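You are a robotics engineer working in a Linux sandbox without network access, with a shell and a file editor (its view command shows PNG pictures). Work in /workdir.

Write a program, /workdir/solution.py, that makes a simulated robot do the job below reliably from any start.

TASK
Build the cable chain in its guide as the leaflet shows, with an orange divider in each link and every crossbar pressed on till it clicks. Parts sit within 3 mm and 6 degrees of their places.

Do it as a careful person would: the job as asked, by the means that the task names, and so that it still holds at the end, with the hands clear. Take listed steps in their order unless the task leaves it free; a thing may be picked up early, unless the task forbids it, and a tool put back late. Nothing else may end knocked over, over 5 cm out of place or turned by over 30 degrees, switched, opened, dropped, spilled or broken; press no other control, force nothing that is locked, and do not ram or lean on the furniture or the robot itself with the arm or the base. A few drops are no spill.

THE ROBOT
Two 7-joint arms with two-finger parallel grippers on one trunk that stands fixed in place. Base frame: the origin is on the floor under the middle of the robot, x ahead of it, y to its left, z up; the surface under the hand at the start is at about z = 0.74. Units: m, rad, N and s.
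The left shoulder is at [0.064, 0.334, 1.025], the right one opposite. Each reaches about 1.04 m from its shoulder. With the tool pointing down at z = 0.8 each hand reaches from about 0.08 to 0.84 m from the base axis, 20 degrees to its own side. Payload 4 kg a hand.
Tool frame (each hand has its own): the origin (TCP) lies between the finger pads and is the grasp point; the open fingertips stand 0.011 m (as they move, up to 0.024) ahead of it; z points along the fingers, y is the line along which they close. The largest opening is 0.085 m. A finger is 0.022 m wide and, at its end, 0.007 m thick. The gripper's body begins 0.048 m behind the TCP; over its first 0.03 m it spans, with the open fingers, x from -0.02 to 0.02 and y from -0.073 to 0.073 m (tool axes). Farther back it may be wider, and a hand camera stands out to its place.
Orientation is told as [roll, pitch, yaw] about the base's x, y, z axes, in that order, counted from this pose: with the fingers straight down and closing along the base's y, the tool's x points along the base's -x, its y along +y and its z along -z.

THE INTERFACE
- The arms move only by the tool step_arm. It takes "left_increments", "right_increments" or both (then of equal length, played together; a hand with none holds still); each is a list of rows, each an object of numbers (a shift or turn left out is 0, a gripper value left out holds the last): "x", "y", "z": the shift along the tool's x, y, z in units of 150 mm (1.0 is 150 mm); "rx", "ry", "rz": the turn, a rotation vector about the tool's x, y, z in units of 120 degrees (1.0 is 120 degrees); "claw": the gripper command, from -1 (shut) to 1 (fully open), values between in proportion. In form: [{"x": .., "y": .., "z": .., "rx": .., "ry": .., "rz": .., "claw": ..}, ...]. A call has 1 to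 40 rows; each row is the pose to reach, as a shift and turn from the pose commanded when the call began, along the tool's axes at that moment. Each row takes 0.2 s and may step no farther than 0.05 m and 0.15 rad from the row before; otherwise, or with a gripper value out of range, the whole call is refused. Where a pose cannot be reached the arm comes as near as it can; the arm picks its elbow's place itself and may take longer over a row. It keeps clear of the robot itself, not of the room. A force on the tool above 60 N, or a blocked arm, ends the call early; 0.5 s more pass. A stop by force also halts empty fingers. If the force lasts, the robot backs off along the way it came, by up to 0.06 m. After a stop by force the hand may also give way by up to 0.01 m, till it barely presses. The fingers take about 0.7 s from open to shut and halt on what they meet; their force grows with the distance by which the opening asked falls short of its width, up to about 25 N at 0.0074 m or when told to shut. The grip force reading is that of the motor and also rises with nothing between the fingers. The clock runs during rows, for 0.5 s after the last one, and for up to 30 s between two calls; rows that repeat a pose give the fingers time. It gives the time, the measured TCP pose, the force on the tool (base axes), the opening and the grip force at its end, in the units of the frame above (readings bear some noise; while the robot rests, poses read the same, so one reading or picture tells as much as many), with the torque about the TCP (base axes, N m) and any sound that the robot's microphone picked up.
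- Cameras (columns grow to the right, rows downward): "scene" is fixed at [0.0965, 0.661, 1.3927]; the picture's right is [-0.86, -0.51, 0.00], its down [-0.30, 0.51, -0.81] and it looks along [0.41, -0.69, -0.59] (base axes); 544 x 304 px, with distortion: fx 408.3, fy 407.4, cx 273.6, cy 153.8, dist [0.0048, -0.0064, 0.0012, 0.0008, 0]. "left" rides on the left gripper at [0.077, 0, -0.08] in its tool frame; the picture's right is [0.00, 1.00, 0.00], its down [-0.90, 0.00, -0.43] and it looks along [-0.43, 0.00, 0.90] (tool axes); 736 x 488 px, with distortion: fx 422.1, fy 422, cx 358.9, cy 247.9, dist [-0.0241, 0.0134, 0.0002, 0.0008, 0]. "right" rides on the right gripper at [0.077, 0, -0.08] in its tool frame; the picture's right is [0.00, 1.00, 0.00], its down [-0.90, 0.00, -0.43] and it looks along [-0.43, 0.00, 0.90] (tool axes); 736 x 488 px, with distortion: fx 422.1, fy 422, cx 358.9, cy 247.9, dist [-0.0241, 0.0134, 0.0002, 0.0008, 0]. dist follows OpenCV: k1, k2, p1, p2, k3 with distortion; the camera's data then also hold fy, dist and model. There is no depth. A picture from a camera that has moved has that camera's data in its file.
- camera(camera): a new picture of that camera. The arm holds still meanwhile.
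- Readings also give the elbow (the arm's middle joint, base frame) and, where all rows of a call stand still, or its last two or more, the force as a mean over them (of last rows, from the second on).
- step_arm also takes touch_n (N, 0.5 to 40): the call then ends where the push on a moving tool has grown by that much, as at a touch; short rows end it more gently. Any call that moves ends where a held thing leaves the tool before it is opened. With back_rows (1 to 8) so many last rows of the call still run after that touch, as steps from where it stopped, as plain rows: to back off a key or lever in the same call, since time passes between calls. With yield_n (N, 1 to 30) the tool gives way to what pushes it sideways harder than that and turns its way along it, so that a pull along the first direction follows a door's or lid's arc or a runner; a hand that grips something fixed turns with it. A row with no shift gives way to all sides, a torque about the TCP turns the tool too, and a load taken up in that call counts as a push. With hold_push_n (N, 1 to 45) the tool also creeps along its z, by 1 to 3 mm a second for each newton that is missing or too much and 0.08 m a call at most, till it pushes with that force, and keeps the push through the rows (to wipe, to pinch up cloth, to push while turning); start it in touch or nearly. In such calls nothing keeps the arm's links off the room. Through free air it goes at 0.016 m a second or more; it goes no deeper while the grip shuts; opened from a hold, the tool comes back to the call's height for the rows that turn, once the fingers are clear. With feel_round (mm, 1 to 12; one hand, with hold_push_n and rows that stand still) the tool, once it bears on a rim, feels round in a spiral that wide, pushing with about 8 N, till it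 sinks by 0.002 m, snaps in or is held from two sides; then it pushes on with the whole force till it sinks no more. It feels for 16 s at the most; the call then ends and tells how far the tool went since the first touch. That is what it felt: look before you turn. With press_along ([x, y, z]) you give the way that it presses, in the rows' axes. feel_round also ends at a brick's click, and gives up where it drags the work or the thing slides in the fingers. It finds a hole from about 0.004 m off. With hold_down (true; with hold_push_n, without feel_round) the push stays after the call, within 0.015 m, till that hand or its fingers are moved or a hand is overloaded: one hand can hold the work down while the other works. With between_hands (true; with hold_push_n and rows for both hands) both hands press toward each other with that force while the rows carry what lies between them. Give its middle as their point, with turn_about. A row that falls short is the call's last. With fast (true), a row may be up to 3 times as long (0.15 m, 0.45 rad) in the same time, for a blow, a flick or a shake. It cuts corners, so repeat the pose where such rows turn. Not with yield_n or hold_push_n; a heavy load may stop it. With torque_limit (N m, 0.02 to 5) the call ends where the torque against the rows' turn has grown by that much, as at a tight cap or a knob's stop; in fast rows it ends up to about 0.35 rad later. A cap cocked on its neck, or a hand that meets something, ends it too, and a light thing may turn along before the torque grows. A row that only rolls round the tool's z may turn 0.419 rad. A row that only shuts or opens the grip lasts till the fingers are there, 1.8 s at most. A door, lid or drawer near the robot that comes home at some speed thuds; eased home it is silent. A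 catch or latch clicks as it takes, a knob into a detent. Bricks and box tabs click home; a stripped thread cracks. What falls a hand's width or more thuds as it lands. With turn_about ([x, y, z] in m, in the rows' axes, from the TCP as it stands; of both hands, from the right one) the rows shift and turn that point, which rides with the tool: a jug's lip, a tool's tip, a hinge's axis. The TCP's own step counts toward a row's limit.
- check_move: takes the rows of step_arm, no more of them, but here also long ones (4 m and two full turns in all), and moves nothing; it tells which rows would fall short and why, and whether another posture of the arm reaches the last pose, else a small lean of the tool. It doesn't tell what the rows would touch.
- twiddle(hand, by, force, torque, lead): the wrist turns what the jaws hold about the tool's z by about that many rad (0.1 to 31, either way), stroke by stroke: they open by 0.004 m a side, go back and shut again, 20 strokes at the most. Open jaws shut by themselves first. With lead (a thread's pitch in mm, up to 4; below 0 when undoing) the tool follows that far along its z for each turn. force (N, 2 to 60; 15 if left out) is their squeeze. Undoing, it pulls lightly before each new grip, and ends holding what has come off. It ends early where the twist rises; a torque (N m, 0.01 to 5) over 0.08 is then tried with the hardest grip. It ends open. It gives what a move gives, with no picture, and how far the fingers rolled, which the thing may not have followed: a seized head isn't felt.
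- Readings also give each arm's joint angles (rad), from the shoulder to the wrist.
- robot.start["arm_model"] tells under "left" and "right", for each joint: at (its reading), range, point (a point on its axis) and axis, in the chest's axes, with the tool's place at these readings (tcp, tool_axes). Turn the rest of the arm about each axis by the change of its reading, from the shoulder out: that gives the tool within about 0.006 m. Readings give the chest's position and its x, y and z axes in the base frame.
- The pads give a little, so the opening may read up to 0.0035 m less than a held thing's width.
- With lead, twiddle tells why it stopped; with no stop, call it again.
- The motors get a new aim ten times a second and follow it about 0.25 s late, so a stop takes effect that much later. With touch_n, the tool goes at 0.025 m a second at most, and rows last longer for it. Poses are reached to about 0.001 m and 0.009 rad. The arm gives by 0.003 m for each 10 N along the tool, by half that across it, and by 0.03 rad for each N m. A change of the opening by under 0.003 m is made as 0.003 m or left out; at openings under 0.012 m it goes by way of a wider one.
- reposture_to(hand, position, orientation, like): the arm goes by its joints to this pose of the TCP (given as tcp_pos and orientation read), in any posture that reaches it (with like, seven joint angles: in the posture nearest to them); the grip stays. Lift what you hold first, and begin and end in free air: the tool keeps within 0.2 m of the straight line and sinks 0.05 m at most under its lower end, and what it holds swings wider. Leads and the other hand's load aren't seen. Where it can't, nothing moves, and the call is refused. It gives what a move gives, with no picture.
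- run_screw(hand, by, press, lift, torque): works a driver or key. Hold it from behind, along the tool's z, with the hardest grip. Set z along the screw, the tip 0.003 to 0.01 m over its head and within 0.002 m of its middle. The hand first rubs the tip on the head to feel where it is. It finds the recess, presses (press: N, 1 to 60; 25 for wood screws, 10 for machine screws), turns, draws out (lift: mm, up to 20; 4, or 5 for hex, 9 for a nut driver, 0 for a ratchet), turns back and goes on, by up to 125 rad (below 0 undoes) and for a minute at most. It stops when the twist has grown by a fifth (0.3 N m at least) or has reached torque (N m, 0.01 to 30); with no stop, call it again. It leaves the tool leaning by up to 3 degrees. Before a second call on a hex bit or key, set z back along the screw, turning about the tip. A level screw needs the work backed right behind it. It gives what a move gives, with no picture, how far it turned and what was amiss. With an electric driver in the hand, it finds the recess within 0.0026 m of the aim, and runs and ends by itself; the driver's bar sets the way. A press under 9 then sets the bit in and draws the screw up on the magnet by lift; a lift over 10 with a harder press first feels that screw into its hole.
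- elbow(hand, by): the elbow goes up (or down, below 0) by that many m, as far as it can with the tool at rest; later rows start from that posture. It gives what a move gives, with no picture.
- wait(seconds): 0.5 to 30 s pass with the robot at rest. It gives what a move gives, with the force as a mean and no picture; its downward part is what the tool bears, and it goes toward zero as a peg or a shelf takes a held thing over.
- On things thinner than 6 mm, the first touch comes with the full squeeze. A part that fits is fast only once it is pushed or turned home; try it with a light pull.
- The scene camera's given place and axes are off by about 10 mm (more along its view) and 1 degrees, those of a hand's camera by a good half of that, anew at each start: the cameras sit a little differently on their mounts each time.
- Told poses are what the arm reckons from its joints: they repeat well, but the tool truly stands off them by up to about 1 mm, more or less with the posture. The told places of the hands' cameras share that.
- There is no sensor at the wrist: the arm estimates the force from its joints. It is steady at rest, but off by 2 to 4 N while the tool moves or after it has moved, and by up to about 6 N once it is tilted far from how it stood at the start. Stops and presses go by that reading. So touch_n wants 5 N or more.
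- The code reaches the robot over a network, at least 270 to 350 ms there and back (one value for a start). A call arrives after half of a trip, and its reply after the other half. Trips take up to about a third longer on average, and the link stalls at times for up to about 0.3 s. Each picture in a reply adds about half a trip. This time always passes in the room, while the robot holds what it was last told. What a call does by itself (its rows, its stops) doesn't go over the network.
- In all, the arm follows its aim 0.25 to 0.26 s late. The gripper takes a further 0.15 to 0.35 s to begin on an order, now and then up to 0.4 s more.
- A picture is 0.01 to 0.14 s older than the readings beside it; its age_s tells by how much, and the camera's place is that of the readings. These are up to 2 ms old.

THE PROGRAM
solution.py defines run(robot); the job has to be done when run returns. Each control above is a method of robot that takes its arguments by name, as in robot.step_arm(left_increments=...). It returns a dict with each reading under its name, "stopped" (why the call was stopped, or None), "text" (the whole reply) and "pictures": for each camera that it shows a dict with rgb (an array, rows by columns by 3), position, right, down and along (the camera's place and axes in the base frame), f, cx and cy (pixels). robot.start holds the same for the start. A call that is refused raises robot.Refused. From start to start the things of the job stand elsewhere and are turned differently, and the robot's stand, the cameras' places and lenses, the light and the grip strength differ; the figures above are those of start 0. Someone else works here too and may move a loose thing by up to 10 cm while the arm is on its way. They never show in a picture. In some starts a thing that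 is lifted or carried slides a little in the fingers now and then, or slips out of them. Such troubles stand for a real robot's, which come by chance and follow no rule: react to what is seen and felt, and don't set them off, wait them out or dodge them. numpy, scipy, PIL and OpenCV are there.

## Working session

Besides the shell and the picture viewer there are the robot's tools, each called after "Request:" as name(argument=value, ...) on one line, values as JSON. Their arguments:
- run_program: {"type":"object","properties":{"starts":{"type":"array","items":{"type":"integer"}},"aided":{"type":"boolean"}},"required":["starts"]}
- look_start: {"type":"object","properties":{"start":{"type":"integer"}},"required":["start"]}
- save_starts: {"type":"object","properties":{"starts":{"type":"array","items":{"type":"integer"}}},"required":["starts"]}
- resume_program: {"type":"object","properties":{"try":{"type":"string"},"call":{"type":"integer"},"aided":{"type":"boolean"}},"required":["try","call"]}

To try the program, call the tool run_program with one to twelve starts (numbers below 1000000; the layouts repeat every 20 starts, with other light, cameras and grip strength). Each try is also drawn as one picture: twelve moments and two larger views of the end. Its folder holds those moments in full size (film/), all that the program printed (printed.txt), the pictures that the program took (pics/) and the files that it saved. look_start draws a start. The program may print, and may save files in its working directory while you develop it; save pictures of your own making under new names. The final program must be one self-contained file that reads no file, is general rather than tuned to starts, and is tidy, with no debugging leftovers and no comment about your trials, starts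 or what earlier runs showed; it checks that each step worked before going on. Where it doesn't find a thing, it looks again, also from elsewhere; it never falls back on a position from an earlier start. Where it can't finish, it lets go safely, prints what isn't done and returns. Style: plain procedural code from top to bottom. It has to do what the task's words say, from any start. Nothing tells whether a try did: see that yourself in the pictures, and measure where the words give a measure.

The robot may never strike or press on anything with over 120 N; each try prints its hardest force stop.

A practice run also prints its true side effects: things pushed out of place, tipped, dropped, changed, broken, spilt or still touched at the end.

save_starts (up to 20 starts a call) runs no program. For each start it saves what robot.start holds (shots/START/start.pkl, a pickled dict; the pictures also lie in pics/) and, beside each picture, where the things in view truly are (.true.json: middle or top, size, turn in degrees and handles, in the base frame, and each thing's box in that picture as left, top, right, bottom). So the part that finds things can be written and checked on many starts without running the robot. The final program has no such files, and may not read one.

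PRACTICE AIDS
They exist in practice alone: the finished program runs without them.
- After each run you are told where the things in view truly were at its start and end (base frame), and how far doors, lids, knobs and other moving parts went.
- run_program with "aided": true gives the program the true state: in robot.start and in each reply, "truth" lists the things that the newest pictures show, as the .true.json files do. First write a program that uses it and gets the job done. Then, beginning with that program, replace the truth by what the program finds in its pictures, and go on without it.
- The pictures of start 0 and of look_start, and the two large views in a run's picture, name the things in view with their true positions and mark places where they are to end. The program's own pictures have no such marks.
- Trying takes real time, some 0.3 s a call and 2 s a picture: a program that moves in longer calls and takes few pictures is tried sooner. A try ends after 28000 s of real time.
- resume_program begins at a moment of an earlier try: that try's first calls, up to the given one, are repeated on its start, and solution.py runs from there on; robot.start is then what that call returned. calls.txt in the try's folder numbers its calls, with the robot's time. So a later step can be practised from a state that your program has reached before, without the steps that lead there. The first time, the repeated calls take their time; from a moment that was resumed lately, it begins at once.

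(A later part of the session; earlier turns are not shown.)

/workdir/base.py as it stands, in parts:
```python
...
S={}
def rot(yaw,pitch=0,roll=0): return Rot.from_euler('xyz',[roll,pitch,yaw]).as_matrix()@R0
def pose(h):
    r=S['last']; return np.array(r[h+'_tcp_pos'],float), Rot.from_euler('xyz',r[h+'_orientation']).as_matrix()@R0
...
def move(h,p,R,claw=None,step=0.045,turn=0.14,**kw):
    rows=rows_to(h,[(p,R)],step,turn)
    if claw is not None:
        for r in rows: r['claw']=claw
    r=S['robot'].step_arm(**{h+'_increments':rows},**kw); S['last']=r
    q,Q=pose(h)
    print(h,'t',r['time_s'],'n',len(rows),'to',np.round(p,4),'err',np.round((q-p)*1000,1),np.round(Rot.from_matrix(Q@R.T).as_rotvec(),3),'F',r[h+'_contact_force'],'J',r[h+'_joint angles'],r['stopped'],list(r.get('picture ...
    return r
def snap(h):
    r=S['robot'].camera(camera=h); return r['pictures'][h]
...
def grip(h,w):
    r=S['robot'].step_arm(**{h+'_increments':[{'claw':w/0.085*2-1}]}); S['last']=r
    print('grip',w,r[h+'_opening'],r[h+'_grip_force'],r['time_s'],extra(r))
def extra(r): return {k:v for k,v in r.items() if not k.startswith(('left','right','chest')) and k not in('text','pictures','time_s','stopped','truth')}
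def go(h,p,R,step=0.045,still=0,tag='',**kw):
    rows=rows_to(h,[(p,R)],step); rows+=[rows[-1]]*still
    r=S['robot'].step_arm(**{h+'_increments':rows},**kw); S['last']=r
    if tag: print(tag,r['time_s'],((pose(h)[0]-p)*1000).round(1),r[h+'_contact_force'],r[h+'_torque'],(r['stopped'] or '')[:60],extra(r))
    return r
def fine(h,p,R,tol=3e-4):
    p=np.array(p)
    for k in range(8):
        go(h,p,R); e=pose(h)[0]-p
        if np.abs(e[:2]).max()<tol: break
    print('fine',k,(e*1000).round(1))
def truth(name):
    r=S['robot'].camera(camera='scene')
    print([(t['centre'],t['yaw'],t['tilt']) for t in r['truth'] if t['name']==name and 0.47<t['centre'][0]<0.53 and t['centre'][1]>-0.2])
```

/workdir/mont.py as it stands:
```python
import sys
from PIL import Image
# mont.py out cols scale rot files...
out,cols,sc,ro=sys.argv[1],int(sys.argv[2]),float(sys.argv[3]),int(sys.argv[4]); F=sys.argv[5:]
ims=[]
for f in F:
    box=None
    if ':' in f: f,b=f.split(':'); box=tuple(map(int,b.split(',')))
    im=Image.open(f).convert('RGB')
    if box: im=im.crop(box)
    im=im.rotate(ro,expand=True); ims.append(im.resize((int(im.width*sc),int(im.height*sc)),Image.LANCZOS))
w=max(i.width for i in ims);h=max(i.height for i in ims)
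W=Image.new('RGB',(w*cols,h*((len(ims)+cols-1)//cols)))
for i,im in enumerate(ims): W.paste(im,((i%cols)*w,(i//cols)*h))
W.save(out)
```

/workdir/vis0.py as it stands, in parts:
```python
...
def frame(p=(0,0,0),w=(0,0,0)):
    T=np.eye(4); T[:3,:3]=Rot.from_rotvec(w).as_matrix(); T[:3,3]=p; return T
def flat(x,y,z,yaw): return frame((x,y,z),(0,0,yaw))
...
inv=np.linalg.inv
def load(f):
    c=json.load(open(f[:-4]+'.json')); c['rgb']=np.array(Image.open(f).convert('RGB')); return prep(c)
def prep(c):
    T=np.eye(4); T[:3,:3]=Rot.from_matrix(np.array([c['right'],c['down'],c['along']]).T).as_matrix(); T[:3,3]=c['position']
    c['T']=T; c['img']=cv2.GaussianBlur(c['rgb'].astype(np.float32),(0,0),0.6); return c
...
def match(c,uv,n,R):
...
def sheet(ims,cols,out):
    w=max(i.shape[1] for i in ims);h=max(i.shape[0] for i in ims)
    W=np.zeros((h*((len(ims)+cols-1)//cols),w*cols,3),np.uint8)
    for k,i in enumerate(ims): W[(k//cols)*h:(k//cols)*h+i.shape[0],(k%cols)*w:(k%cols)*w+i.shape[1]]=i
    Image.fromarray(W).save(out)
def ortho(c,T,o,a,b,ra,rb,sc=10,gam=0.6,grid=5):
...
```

View /workdir/v/a.png

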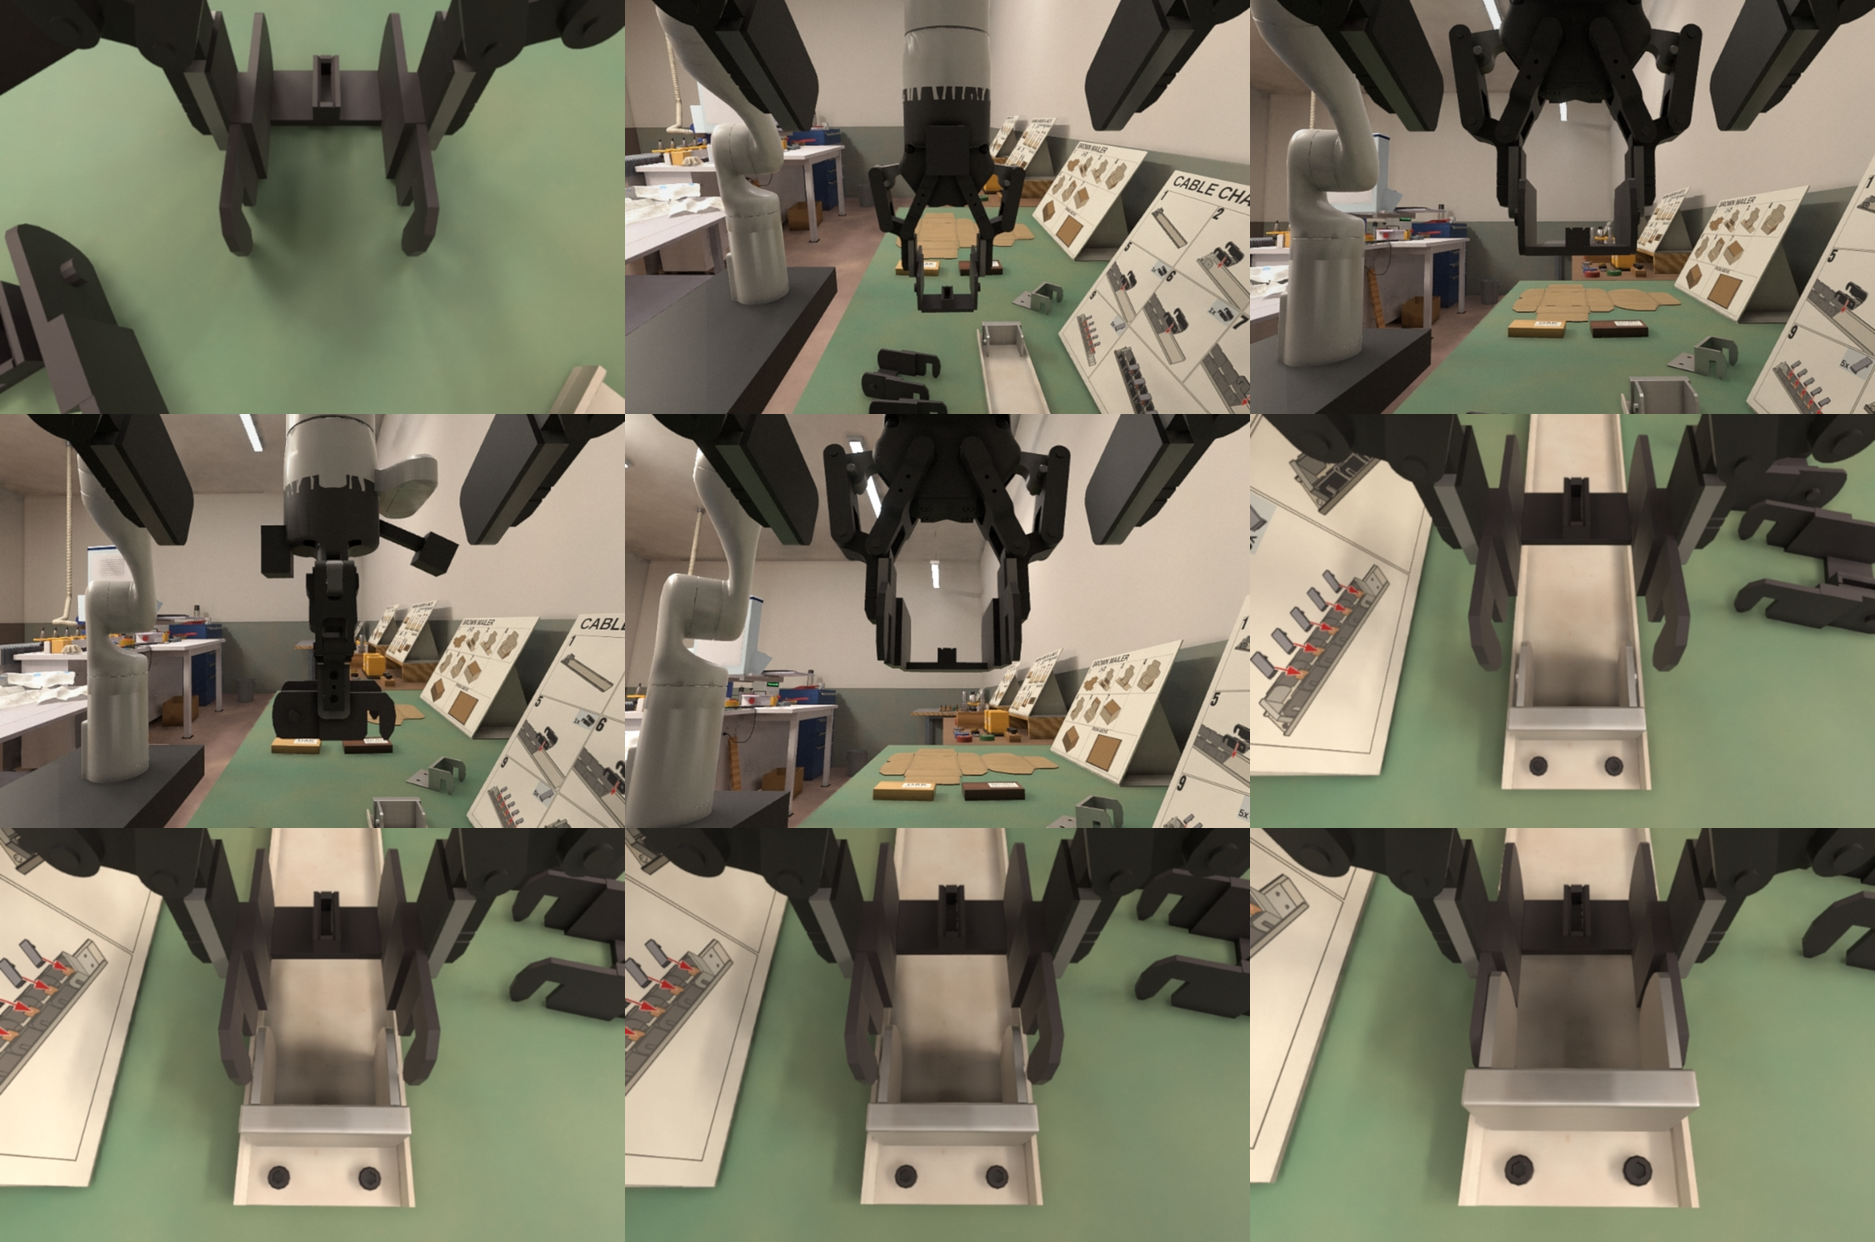

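```bash
cd /workdir; grep -o 'stopped in row 4 (right.*' runs/006_start0/printed.txt; sed -i "s/and k not in('text'/and not k.startswith('stop') and k not in('text'/" base.py; sed -i "s/\[:60\]/[:30]/" base.py
cat > g5.py <<'E'
from vis0 import *
c=load('runs/006_start0/pics/031_right.png'); H=frame([0.0013, 0.0012, 0.0039], [0.0056, 0.0077, 0.0001])
T=flat(0.421,0.0006,0.9507,np.pi)@np.diag([-1,1,-1,1.])
a=ortho(c,inv(c['T']@H)@T,(0,0,0),(1,0,0),(0,0,-1),(-80,120),(-40,230),3,grid=20,gam=0.5)
c=load('runs/006_start0/pics/027_right.png'); T=flat(0.4196,0.0,0.95,1.5*np.pi)@np.diag([-1,1,-1,1.])
b=ortho(c,inv(c['T']@H)@T,(-11,0,0),(0,1,0),(0,0,-1),(-85,85),(-40,120),5,grid=10,gam=0.5)
sheet([a,b],2,'v/a.png')
E
python3 g5.py
cat base.py > solution.py; cat >> solution.py <<'E'
def run(robot):
    S['robot']=robot; S['last']=robot.start
    h='left'; L=np.array([0.3623,0.1949,0.7406+0.034]); R=rot(2.3076)
    move(h,L+[0,0,0.06],R,claw=0.7)
    go(h,L+[0,0,0.002],R); grip(h,0)
    go(h,L+[0,0,0.15],R)
    R=rot(-1.5696); p=np.array([0.5024,0.1397-0.028,0.7406+0.004+0.036])
    move(h,p+[0,0,0.07],R)
    fine(h,p+[0,0,0.037],R)
    go(h,p+[0,0,-0.003],R,step=0.002,tag='down',touch_n=10,hold_push_n=None) if 0 else go(h,p+[0,0,0.031],R,step=0.002,tag='down',touch_n=6)
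    go(h,p+[0,0,-0.003],R,step=0.004,tag='down',touch_n=10)
    grip(h,0.068); go(h,p+[0,0,0.06],R); move(h,[0.45,0.35,1.0],R)
    h='right'; R=rot(np.pi/2+0.0294); D=np.array([0.4347,-0.2799,0.7887])
    move(h,[0.43,-0.28,1.0],rot(0),claw=-0.55); move(h,D+[0,0,0.05],R); snap(h); fine(h,D+[0,0,0.02],R); go(h,D,R); snap(h); grip(h,0); snap(h); go(h,D+[0,0,0.08],R); snap(h)
    R=rot(np.pi/2); P=np.array([0.503,0.084,0.7887-0.0005])
    move(h,P+[0,0,0.08],R); snap(h)
    for d in ((0,0),(0.8,0),(1.6,0),(-0.8,0),(-1.6,0),(0,1),(0,2),(0,-1),(0,-2),(0,0)):
        p=P+[d[0]/1000,d[1]/1000,0]
        fine(h,p+[0,0,0.012],R)
        if d==(0,0): snap(h)
        go(h,p+[0,0,-0.003],R,step=0.002,tag='down %s'%(d,),touch_n=8)
        go(h,pose(h)[0]*[1,1,0]+[0,0,p[2]+0.014],R,step=0.01)
    go(h,p+[0,0,-0.003],R,step=0.002,tag='down',touch_n=8); snap(h)
    grip(h,0.014); go(h,p+[0,0,0.05],R); snap(h); truth('divider')
    go(h,p+[0,0,0.1],R)
    R=rot(np.pi-1.5093); B=np.array([0.4682,-0.3825,0.754-0.0045+0.019])
    move(h,[0.47,-0.3,0.88],R,claw=0.65); move(h,B+[0,0,0.05],R); snap(h); go(h,B,R); grip(h,0); snap(h); go(h,B+[0,0,0.11],R); snap(h)
    R=rot(np.pi/2); P=np.array([0.503,0.084,0.782-0.0045+0.019])
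    move(h,P+[0,0,0.08],R); snap(h); fine(h,P+[0,0,0.014],R); snap(h)
    for k in range(3):
        go(h,P+[0,0,-0.004],R,step=0.001,tag='bar',touch_n=6+5*k); snap(h)
    grip(h,0.068); go(h,P+[0,0,0.04],R); snap(h); truth('crossbar'); grip(h,0)
    for k in range(4):
        r=go(h,P+[0,0,-0.012],R,step=0.002,tag='press',touch_n=10+8*k)
    go(h,P+[0,0,0.04],R); grip(h,0.085); snap(h); truth('crossbar')
E
```

```text
stopped in row 4 (right hand): the arm was blocked; the commanded pose is now the measured one []
```

Request:
run_program(starts=[0], aided=true)

```text
start 0: the program ran to its end; ended at 205 s after 149 calls; force stops 0; side effects: none; picture: runs/007_start0/film.png
truly, at the start (base frame, m): chain link middle [0.363, 0.195, 0.757], turned 132.0 degrees; divider middle [0.351, -0.282, 0.763], turned -88.0 degrees; chain link middle [0.363, 0.075, 0.757], turned 166.0 degrees; divider middle [0.393, -0.281, 0.763], turned -88.0 degrees; chain link middle [0.375, -0.011, 0.757], turned 175.0 degrees; divider middle [0.435, -0.28, 0.763], turned -88.0 degrees; chain link middle [0.336, -0.105, 0.757], turned 18.0 degrees; divider middle [0.477, -0.279, 0.763], turned -88.0 degrees; chain link middle [0.374, -0.2, 0.757], turned -179.0 degrees; divider middle [0.519, -0.278, 0.763], turned -88.0 degrees; end bracket middle [0.591, 0.291, 0.757], turned 142.0 degrees; crossbar middle [0.273, -0.245, 0.747], turned 1.0 degrees; crossbar middle [0.468, -0.383, 0.747], turned -87.0 degrees; crossbar middle [0.619, -0.299, 0.747], turned 36.0 degrees; crossbar middle [0.352, -0.397, 0.747], turned -161.0 degrees; crossbar middle [0.586, -0.372, 0.747], turned -111.0 degrees
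truly, at the end (base frame, m): chain link middle [0.503, 0.112, 0.761], turned -90.0 degrees; divider middle [0.35, -0.282, 0.763], turned -88.0 degrees; chain link middle [0.363, 0.075, 0.757], turned 166.0 degrees; divider middle [0.392, -0.281, 0.763], turned -88.0 degrees; chain link middle [0.375, -0.011, 0.757], turned 175.0 degrees; divider middle [0.503, 0.085, 0.763], turned -90.0 degrees; chain link middle [0.336, -0.105, 0.757], turned 18.0 degrees; divider middle [0.476, -0.279, 0.763], turned -88.0 degrees; chain link middle [0.374, -0.2, 0.757], turned -179.0 degrees; divider middle [0.518, -0.278, 0.763], turned -88.0 degrees; end bracket middle [0.591, 0.291, 0.757], turned 142.0 degrees; crossbar middle [0.273, -0.245, 0.747], turned 1.0 degrees; crossbar middle [0.503, 0.084, 0.776], turned -90.0 degrees; crossbar middle [0.619, -0.299, 0.747], turned 36.0 degrees; crossbar middle [0.352, -0.397, 0.747], turned -161.0 degrees; crossbar middle [0.586, -0.372, 0.747], turned -111.0 degrees
 in row 6 (right hand): {}
fine 7 [-0.4  0.6  0.4]
down (1.6, 0) 74.3 [-0.3  0.3  9. ] [-0.2, -1.3, 2.3] [0.15, -0.05, 0.05] stopped in row 7 (right hand): {}
fine 0 [0.3 0.3 0.6]
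down (-0.8, 0) 78.8 [ 0.  -0.1  3.4] [-0.9, -1.9, 6.9] [0.17, -0.16, -0.06]  {}
fine 7 [0.3 0.4 0.1]
down (-1.6, 0) 91.3 [ 0.4 -0.6  3.6] [1.1, -0.3, 2.2] [0.03, 0.0, -0.04] stopped in row 8 (right hand): {}
fine 7 [ 0.3 -1.1 -0.1]
down (0, 1) 103.3 [-0.1 -0.4  6.6] [0.7, -2.1, 1.8] [0.11, 0.09, 0.04] stopped in row 8 (right hand): {}
fine 2 [-0.1 -0.2  0.9]
down (0, 2) 109.6 [ 0.5 -0.5 10.2] [0.1, -1.4, 1.5] [0.1, 0.01, 0.06] stopped in row 6 (right hand): {}
fine 5 [ 0.  -0.2 -0.5]
down (0, -1) 119.7 [ 0.4 -0.1  3.6] [-1.7, -1.6, 6.9] [0.09, -0.17, 0.03]  {}
fine 6 [ 0.3 -0.1  0.7]
down (0, -2) 130.7 [0.1 0.5 3.4] [-0.8, -0.2, 6.7] [0.26, 0.01, 0.04]  {}
fine 1 [ 0.   0.1 -0.7]
down (0, 0) 137.2 [0.  0.2 3.4] [0.3, -1.9, 8.0] [0.05, 0.16, 0.07]  {}
down 140.6 [0.3 0.  8.9] [0.8, -1.1, 0.9] [0.19, 0.02, 0.11] stopped in row 7 (right hand): {}
grip 0.014 0.014 0.1 142.8 {}
[([0.503, 0.081, 0.765], -90.0, 18)]
right t 148.7 n 9 to [ 0.47 -0.3   0.88] err [-1.6  0.2  2. ] [-0.     0.002 -0.005] F [-0.2, -0.2, 1.9] J [0.459, 0.473, 0.541, 1.894, -0.314, 0.86, -1.276] None []
right t 150.2 n 3 to [ 0.4682 -0.3825  0.8185] err [ 0.3 -0.8 -0.7] [-0.003 -0.002  0.002] F [0.6, -0.5, 0.7] J [0.197, 0.592, 0.466, 1.957, -0.405, 0.681, -0.99] None []
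grip 0 0.058 25.3 154.2 {}
right t 160.4 n 11 to [0.503  0.084  0.8765] err [ 4.1 -0.8 -0.1] [ 0.     0.002 -0.007] F [1.2, -0.4, 0.5] J [0.974, 0.883, 0.51, 1.11, -0.412, 1.244, -2.072] None []
fine 7 [-0.1  0.4  0.3]
bar 174.3 [0.2 1.2 9.3] [-0.8, 0.9, 3.3] [-0.04, -0.16, -0.04] stopped in row 13 (right hand) {}
bar 177.7 [0.4 1.1 9. ] [-1.9, 0.7, 4.0] [-0.19, -0.1, 0.03] stopped in row 10 (right hand) {}
bar 181.0 [-0.2  1.1  8.1] [-2.2, 0.4, 14.3] [0.1, -0.04, -0.02]  {}
grip 0.068 0.0681 0.0 183.7 {}
[([0.503, 0.084, 0.777], -90.0, 0)]
grip 0 0.0 18.9 187.8 {}
press 191.6 [ 1.  -0.2 23.9] [-0.1, 0.0, 2.6] [0.01, -0.05, -0.11] stopped in row 15 (right hand) {}
press 194.0 [ 0.7 -0.6 22.5] [-0.2, -0.5, 3.2] [-0.05, -0.17, -0.06] stopped in row 8 (right hand): {'heard': 'snap'}
press 196.8 [ 0.7 -0.7 22.5] [0.0, -1.0, 2.7] [0.17, -0.02, 0.06] stopped in row 10 (right hand) {}
press 200.3 [ 1.3 -0.2 22.6] [-0.8, -0.7, 4.2] [-0.02, -0.04, 0.01] stopped in row 12 (right hand) {}
grip 0.085 0.0849 0.1 203.6 {}
[([0.503, 0.084, 0.776], -90.0, 0)]
```

View /workdir/v/a.png

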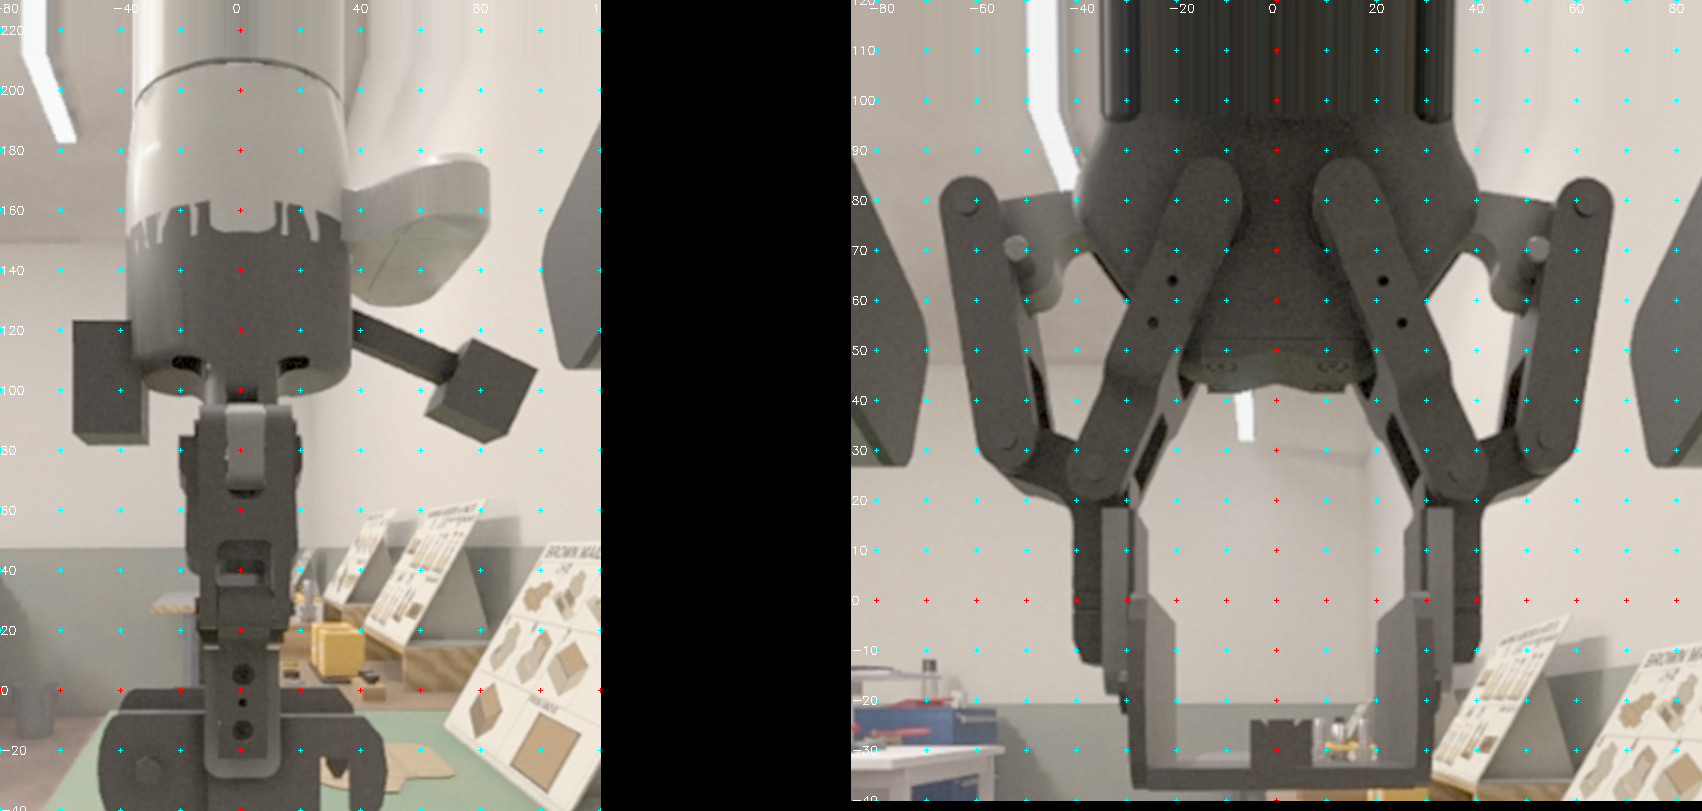

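```bash
cd /workdir; cut -c1-130 runs/007_start0/printed.txt | sed -n 9,24p; F=($(ls runs/007_start0/pics/*right.png | tail -n +2)); echo ${F[@]##*/}; B=220,190,500,488; python3 mont.py v/a.png 5 1.3 180 $(for k in 0 2 4 5 7 8 9 10 12 13 14 17 18; do echo ${F[$k]}:$B; done)
```

```text
right t 29.2 n 4 to [ 0.43 -0.28  1.  ] err [-0.2  0.2 -0.1] [-0.003  0.    -0.003] F [0.4, -0.8, 1.5] J [1.018, 0.333, 1.169, 1.8
right t 32.5 n 12 to [ 0.4347 -0.2799  0.8387] err [0.  0.4 0.5] [ 0.003  0.    -0.   ] F [-0.3, 0.2, 1.5] J [0.518, 0.501, 0.532,
fine 7 [-0.7  0.7  0.8]
grip 0 0.0039 21.1 44.3 {}
right t 49.2 n 9 to [0.503  0.084  0.8682] err [ 2.   0.8 -1.5] [-0.    -0.003 -0.004] F [1.0, -1.3, 0.1] J [0.995, 0.894, 0.539, 
fine 4 [-0.3 -0.1  0.3]
down (0, 0) 58.3 [0.5 0.1 3.6] [0.1, -0.8, 2.2] [-0.06, 0.15, 0.07] stopped in row 8 (right hand): {}
fine 0 [ 0.3  0.3 -0.3]
down (0.8, 0) 62.7 [0.3 0.3 9.1] [0.6, -0.8, 3.0] [0.1, 0.08, -0.03] stopped in row 6 (right hand): {}
fine 7 [-0.4  0.6  0.4]
down (1.6, 0) 74.3 [-0.3  0.3  9. ] [-0.2, -1.3, 2.3] [0.15, -0.05, 0.05] stopped in row 7 (right hand): {}
fine 0 [0.3 0.3 0.6]
down (-0.8, 0) 78.8 [ 0.  -0.1  3.4] [-0.9, -1.9, 6.9] [0.17, -0.16, -0.06]  {}
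fine 7 [0.3 0.4 0.1]
down (-1.6, 0) 91.3 [ 0.4 -0.6  3.6] [1.1, -0.3, 2.2] [0.03, 0.0, -0.04] stopped in row 8 (right hand): {}
fine 7 [ 0.3 -1.1 -0.1]
022_right.png 033_right.png 036_right.png 038_right.png 040_right.png 048_right.png 124_right.png 129_right.png 132_right.png 137_right.png 141_right.png 143_right.png 145_right.png 155_right.png 158_right.png 160_right.png 162_right.png 166_right.png 176_right.png
```

View /workdir/v/a.png

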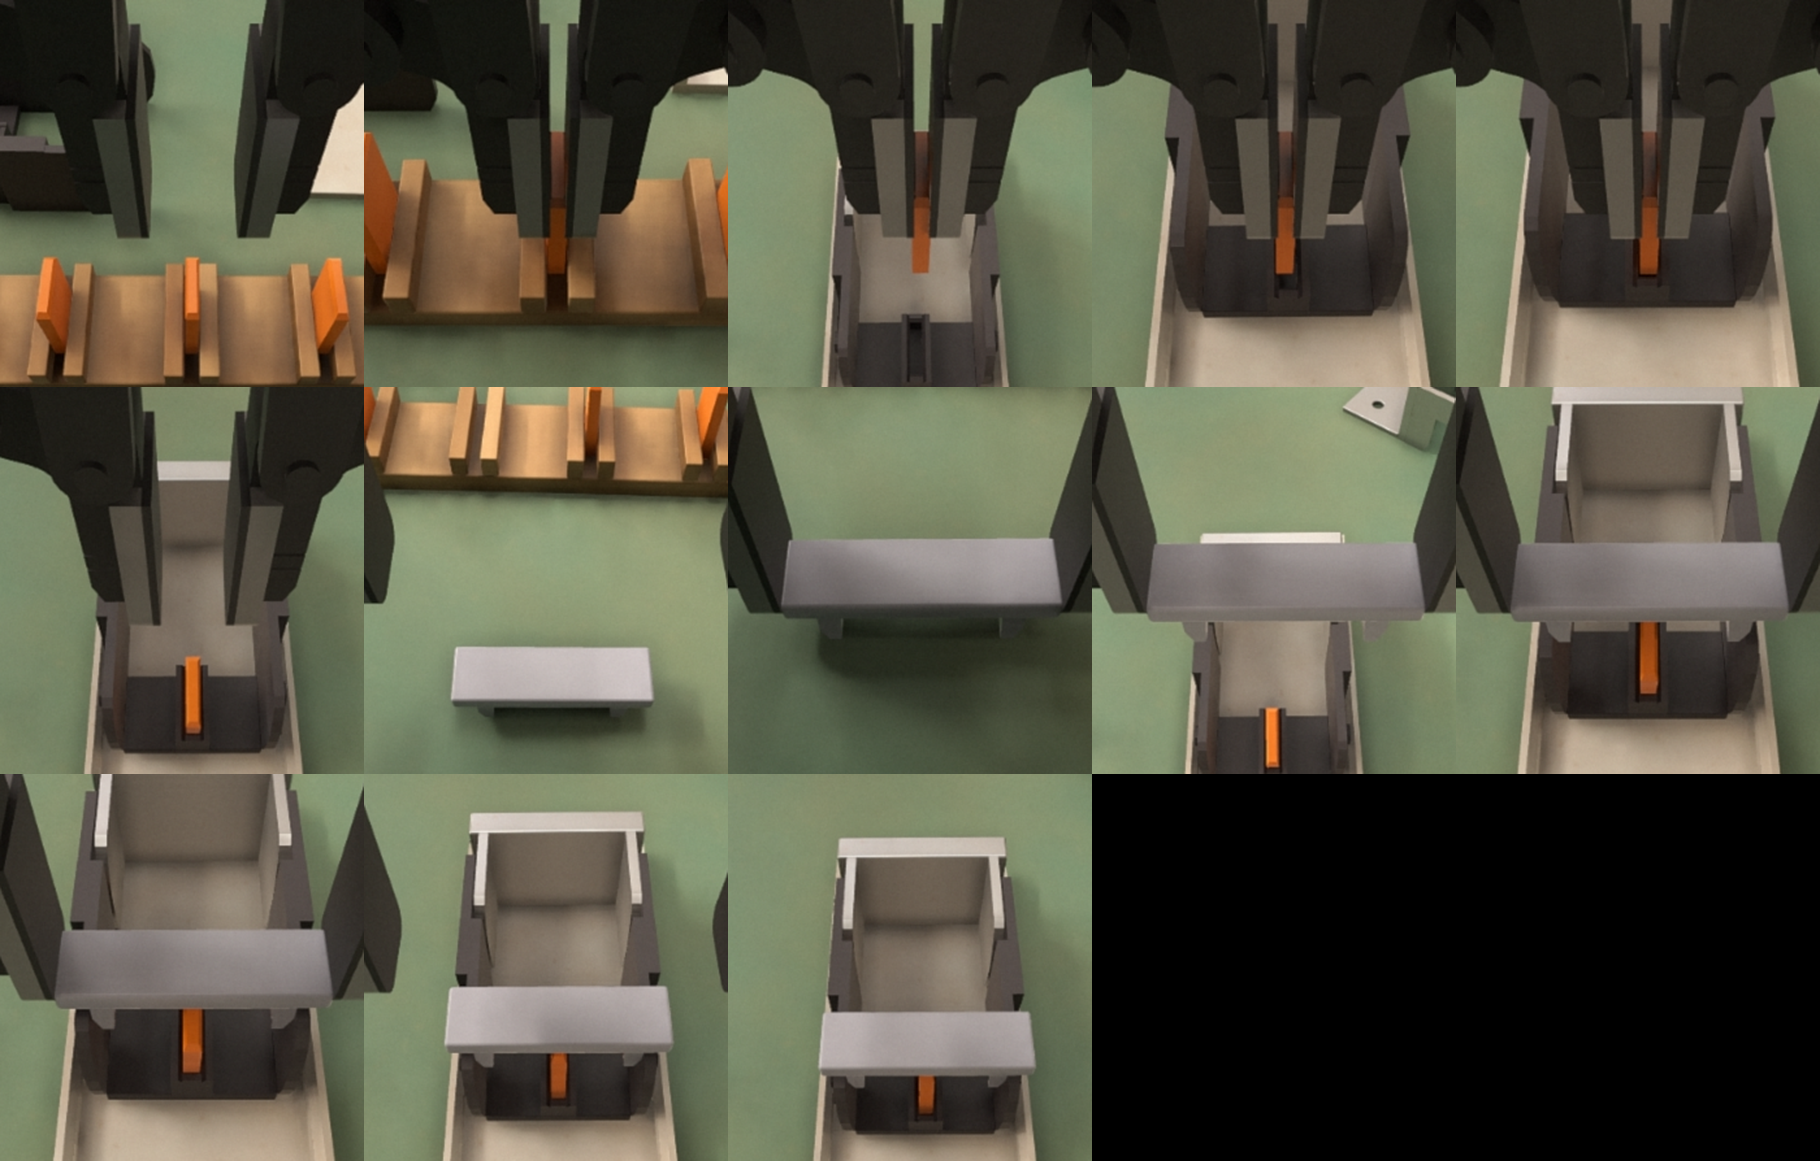

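```bash
cd /workdir; cat > k1.py <<'E'
import pickle,re,numpy as np
from vis0 import *
st=pickle.load(open('shots/0/start.pkl','rb'))
def fk(h,q):
    m=st['arm_model'][h]; R=np.eye(3); t=np.array(st['chest position']); A=[];P=[]
    for a,p,d in zip(np.array(m['axis']),np.array(m['point']),q-np.array(m['at'])):
        A.append(R@a);P.append(R@p+t); r=Rot.from_rotvec(a/np.linalg.norm(a)*d).as_matrix(); t=t+R@(p-r@p); R=R@r
    T=np.eye(4);T[:3,:3]=R@Rot.from_matrix(np.array(m['tool_axes']).T).as_matrix();T[:3,3]=R@m['tcp']+t
    return T,np.array(A),np.array(P)
def follow(h,q,T1,W=np.ones(7)):
    T0=fk(h,q)[0]; w=Rot.from_matrix(T1[:3,:3]@T0[:3,:3].T).as_rotvec()
    for s in np.linspace(0,1,41)[1:]:
        for it in range(2):
            T,A,P=fk(h,q); J=np.vstack([np.cross(A,T[:3,3]-P).T,A.T])
            e=np.r_[T0[:3,3]+(T1[:3,3]-T0[:3,3])*s-T[:3,3],Rot.from_matrix(Rot.from_rotvec(w*s).as_matrix()@T0[:3,:3]@T[:3,:3].T).as_rotvec()]
            q=q+W*(np.linalg.pinv(J*W)@e)
    return q
for run in ('002','006','003'):
  last={h:np.array(st[h+'_joint angles']) for h in('left','right')}
  for n,l in enumerate(open(f'runs/{run}_start0/printed.txt')):
    m=re.match(r'(left|right) t .* to \[(.*?)\] err \[(.*?)\].* J (\[.*?\])',l)
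    if not m or (run=='003' and not 19<n<34): 
        if m: last[m[1]]=np.array(eval(m[4]))
        continue
    h=m[1];q=np.array(eval(m[4])); T=fk(h,q)[0]; p=np.array(m[2].split(),float)+np.array(m[3].split(),float)/1000
    g=follow(h,last[h],T)
    print(h,'fk',((T[:3,3]-p)*1000).round(1),'dq',(q-last[h]).round(2)[[0,2,4,6]],'pred err',(q-g).round(2)[[0,2,4,6]]); last[h]=q
E
python3 k1.py
cat > g6.py <<'E'
from dims import *
import glob
H=np.array([0.0021, 0.0014, -0.0017, 0.0047, 0.0057, -0.0005])
F=sorted(glob.glob('runs/004_start0/pics/*left.png'))[1:]
W=[0.0851,0.0704,0.0584,0.0405,0.0205,0.0103,0.0044,0]
# nominal mount
import pickle
Ms=[]
for s in range(20):
    st=pickle.load(open(f'shots/{s}/start.pkl','rb'))
    for h in ('left','right'):
        c=prep(st['pictures'][h]); T=np.eye(4); T[:3,:3]=Rot.from_euler('xyz',st[h+'_orientation']).as_matrix()@np.diag([-1,1,-1.]); T[:3,3]=st[h+'_tcp_pos']
        M=inv(T)@c['T']; Ms.append(np.r_[M[:3,3],M[:3,2],c['f'],c['cx'],c['cy'],c['dist'][0],c['rgb'].shape[:2]])
Ms=np.array(Ms); np.set_printoptions(suppress=True,linewidth=150); print(Ms.mean(0).round(4),Ms.std(0).round(4),Ms.min(0).round(4),Ms.max(0).round(4),sep='\n')
E
python3 g6.py
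```

```text
left fk [0.5 0.  0.1] dq [ 0.31  0.12  0.4  -0.43] pred err [ 0.04  0.04 -0.01  0.01]
left fk [ 0.7 -0.2  0.9] dq [-0.42  0.06 -0.02  0.38] pred err [ 0.  0. -0.  0.]
left fk [-0.1 -0.5 -0.5] dq [-0.16 -0.12 -0.1   0.22] pred err [-0.01 -0.02  0.02 -0.01]
left fk [ 0.4 -0.6  0.3] dq [ 0.3   0.11  0.11 -0.36] pred err [ 0.    0.01 -0.01  0.01]
left fk [ 0.2 -0.1 -0.8] dq [-0.14 -0.1  -0.08  0.22] pred err [-0.01 -0.02  0.02 -0.01]
left fk [ 0.4 -0.5  0.2] dq [ 0.24  0.08  0.06 -0.28] pred err [ 0.01  0.01 -0.01  0.01]
left fk [ 0.2 -0.4  0.1] dq [-0.12 -0.08 -0.06  0.21] pred err [-0.01 -0.02  0.01 -0.01]
left fk [ 0.4 -0.1 -0.1] dq [-0.03  0.53 -0.37 -1.49] pred err [-0.01 -0.01  0.01 -0.01]
left fk [-0.3 -0.8  0.3] dq [ 0.39  0.21 -0.02 -1.21] pred err [-0.03 -0.06  0.03 -0.03]
left fk [ 0.3 -0.  -0.3] dq [ 0.2   0.4  -0.26 -1.34] pred err [ 0.    0.01 -0.01  0.01]
right fk [ 0.3 -0.1 -0.3] dq [ 0.14 -0.41  0.2   1.08] pred err [-0.02 -0.03  0.01 -0.01]
right fk [-0.1  0.1 -0.7] dq [-0.46 -0.01 -0.79  0.63] pred err [ 0.01  0.02 -0.    0.  ]
right fk [ 0.2 -0.   0.1] dq [-0.   -0.2  -0.42  0.49] pred err [ 0.  0. -0.  0.]
left fk [-0.6  0.3 -0.7] dq [-0.19 -0.39  0.25  1.36] pred err [ 0.  0. -0.  0.]
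right fk [ 1.  -0.3 -0.2] dq [-0.13  0.09  0.24 -0.17] pred err [-0.01 -0.02  0.   -0.  ]
left fk [-0.3 -0.6 -0. ] dq [-0.25 -0.41  0.23  1.37] pred err [-0.01 -0.02  0.01 -0.01]
right fk [ 0.3 -0.2 -0. ] dq [ 0.02 -0.2  -0.3   0.33] pred err [-0.01 -0.02  0.   -0.  ]
right fk [ 0.6 -0.1 -0.1] dq [ 0.69  0.49  1.22 -1.23] pred err [ 0.02  0.03 -0.01  0.01]
left fk [-0.7 -0.4 -0.3] dq [ 0.24  0.4  -0.22 -1.38] pred err [ 0.01  0.01 -0.01  0.01]
left fk [0.1 0.3 0.3] dq [-0.14  0.3  -0.39 -0.97] pred err [ 0.  0. -0.  0.]
left fk [ 0.6 -0.2  0.2] dq [ 0.05  0.08 -0.09  0.24] pred err [ 0.    0.01 -0.    0.  ]
left fk [-0.1  1.   0.4] dq [-0.21 -0.25  0.05  0.54] pred err [-0. -0.  0. -0.]
left fk [ 0.  -0.1 -0.2] dq [-0.49 -0.31 -0.34  0.53] pred err [-0.04 -0.06  0.04 -0.03]
left fk [0.6 0.1 0. ] dq [ 0.33  0.2   0.25 -0.39] pred err [-0.01 -0.01  0.01 -0.01]
left fk [ 0.3 -0.2 -0.1] dq [ 0.4   0.26  0.3  -0.5 ] pred err [ 0.  0. -0.  0.]
left fk [ 0.1  0.2 -0.1] dq [-0.27 -0.15 -0.25  0.42] pred err [ 0.  0. -0.  0.]
left fk [ 0.5 -0.5  0.5] dq [-0.48 -0.37 -0.07  0.95] pred err [-0.   -0.01  0.   -0.  ]
left fk [ 0.  -0.4 -0.4] dq [ 0.26  0.12  0.14 -0.21] pred err [-0.01 -0.01  0.01 -0.01]
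left fk [0.9 0.6 0.5] dq [ 0.79  0.5   0.3  -0.64] pred err [ 0.  0. -0.  0.]
left fk [-0.1  0.2 -0.1] dq [-0.65 -0.37 -0.29  0.61] pred err [ 0.    0.01 -0.    0.  ]
left fk [-0.5 -0.1 -0.2] dq [-0.33 -0.31  0.09  0.73] pred err [-0.02 -0.04  0.03 -0.02]
left fk [-0.2  0.  -0.5] dq [ 0.04 -0.09  0.16 -0.14] pred err [-0.08 -0.13  0.12 -0.1 ]
left fk [ 0.4  0.1 -0.1] dq [ 0.74  0.61  0.1  -0.4 ] pred err [ 0.01  0.02  0.06 -0.06]
left fk [ 0.6 -0.1 -0. ] dq [-0.7  -0.6  -0.09  0.36] pred err [-0.03 -0.04  0.03 -0.02]
[  0.077    0.0001  -0.0804  -0.4296  -0.0004   0.903  422.1    358.9    247.9     -0.0241 488.     736.    ]
[0.0006 0.0003 0.0009 0.0009 0.0011 0.0004 0.     0.     0.     0.     0.     0.    ]
[  0.075   -0.0007  -0.0811  -0.4315  -0.0019   0.9021 422.1    358.9    247.9     -0.0241 488.     736.    ]
[  0.0792   0.0005  -0.0761  -0.4281   0.0024   0.9037 422.1    358.9    247.9     -0.0241 488.     736.    ]
```

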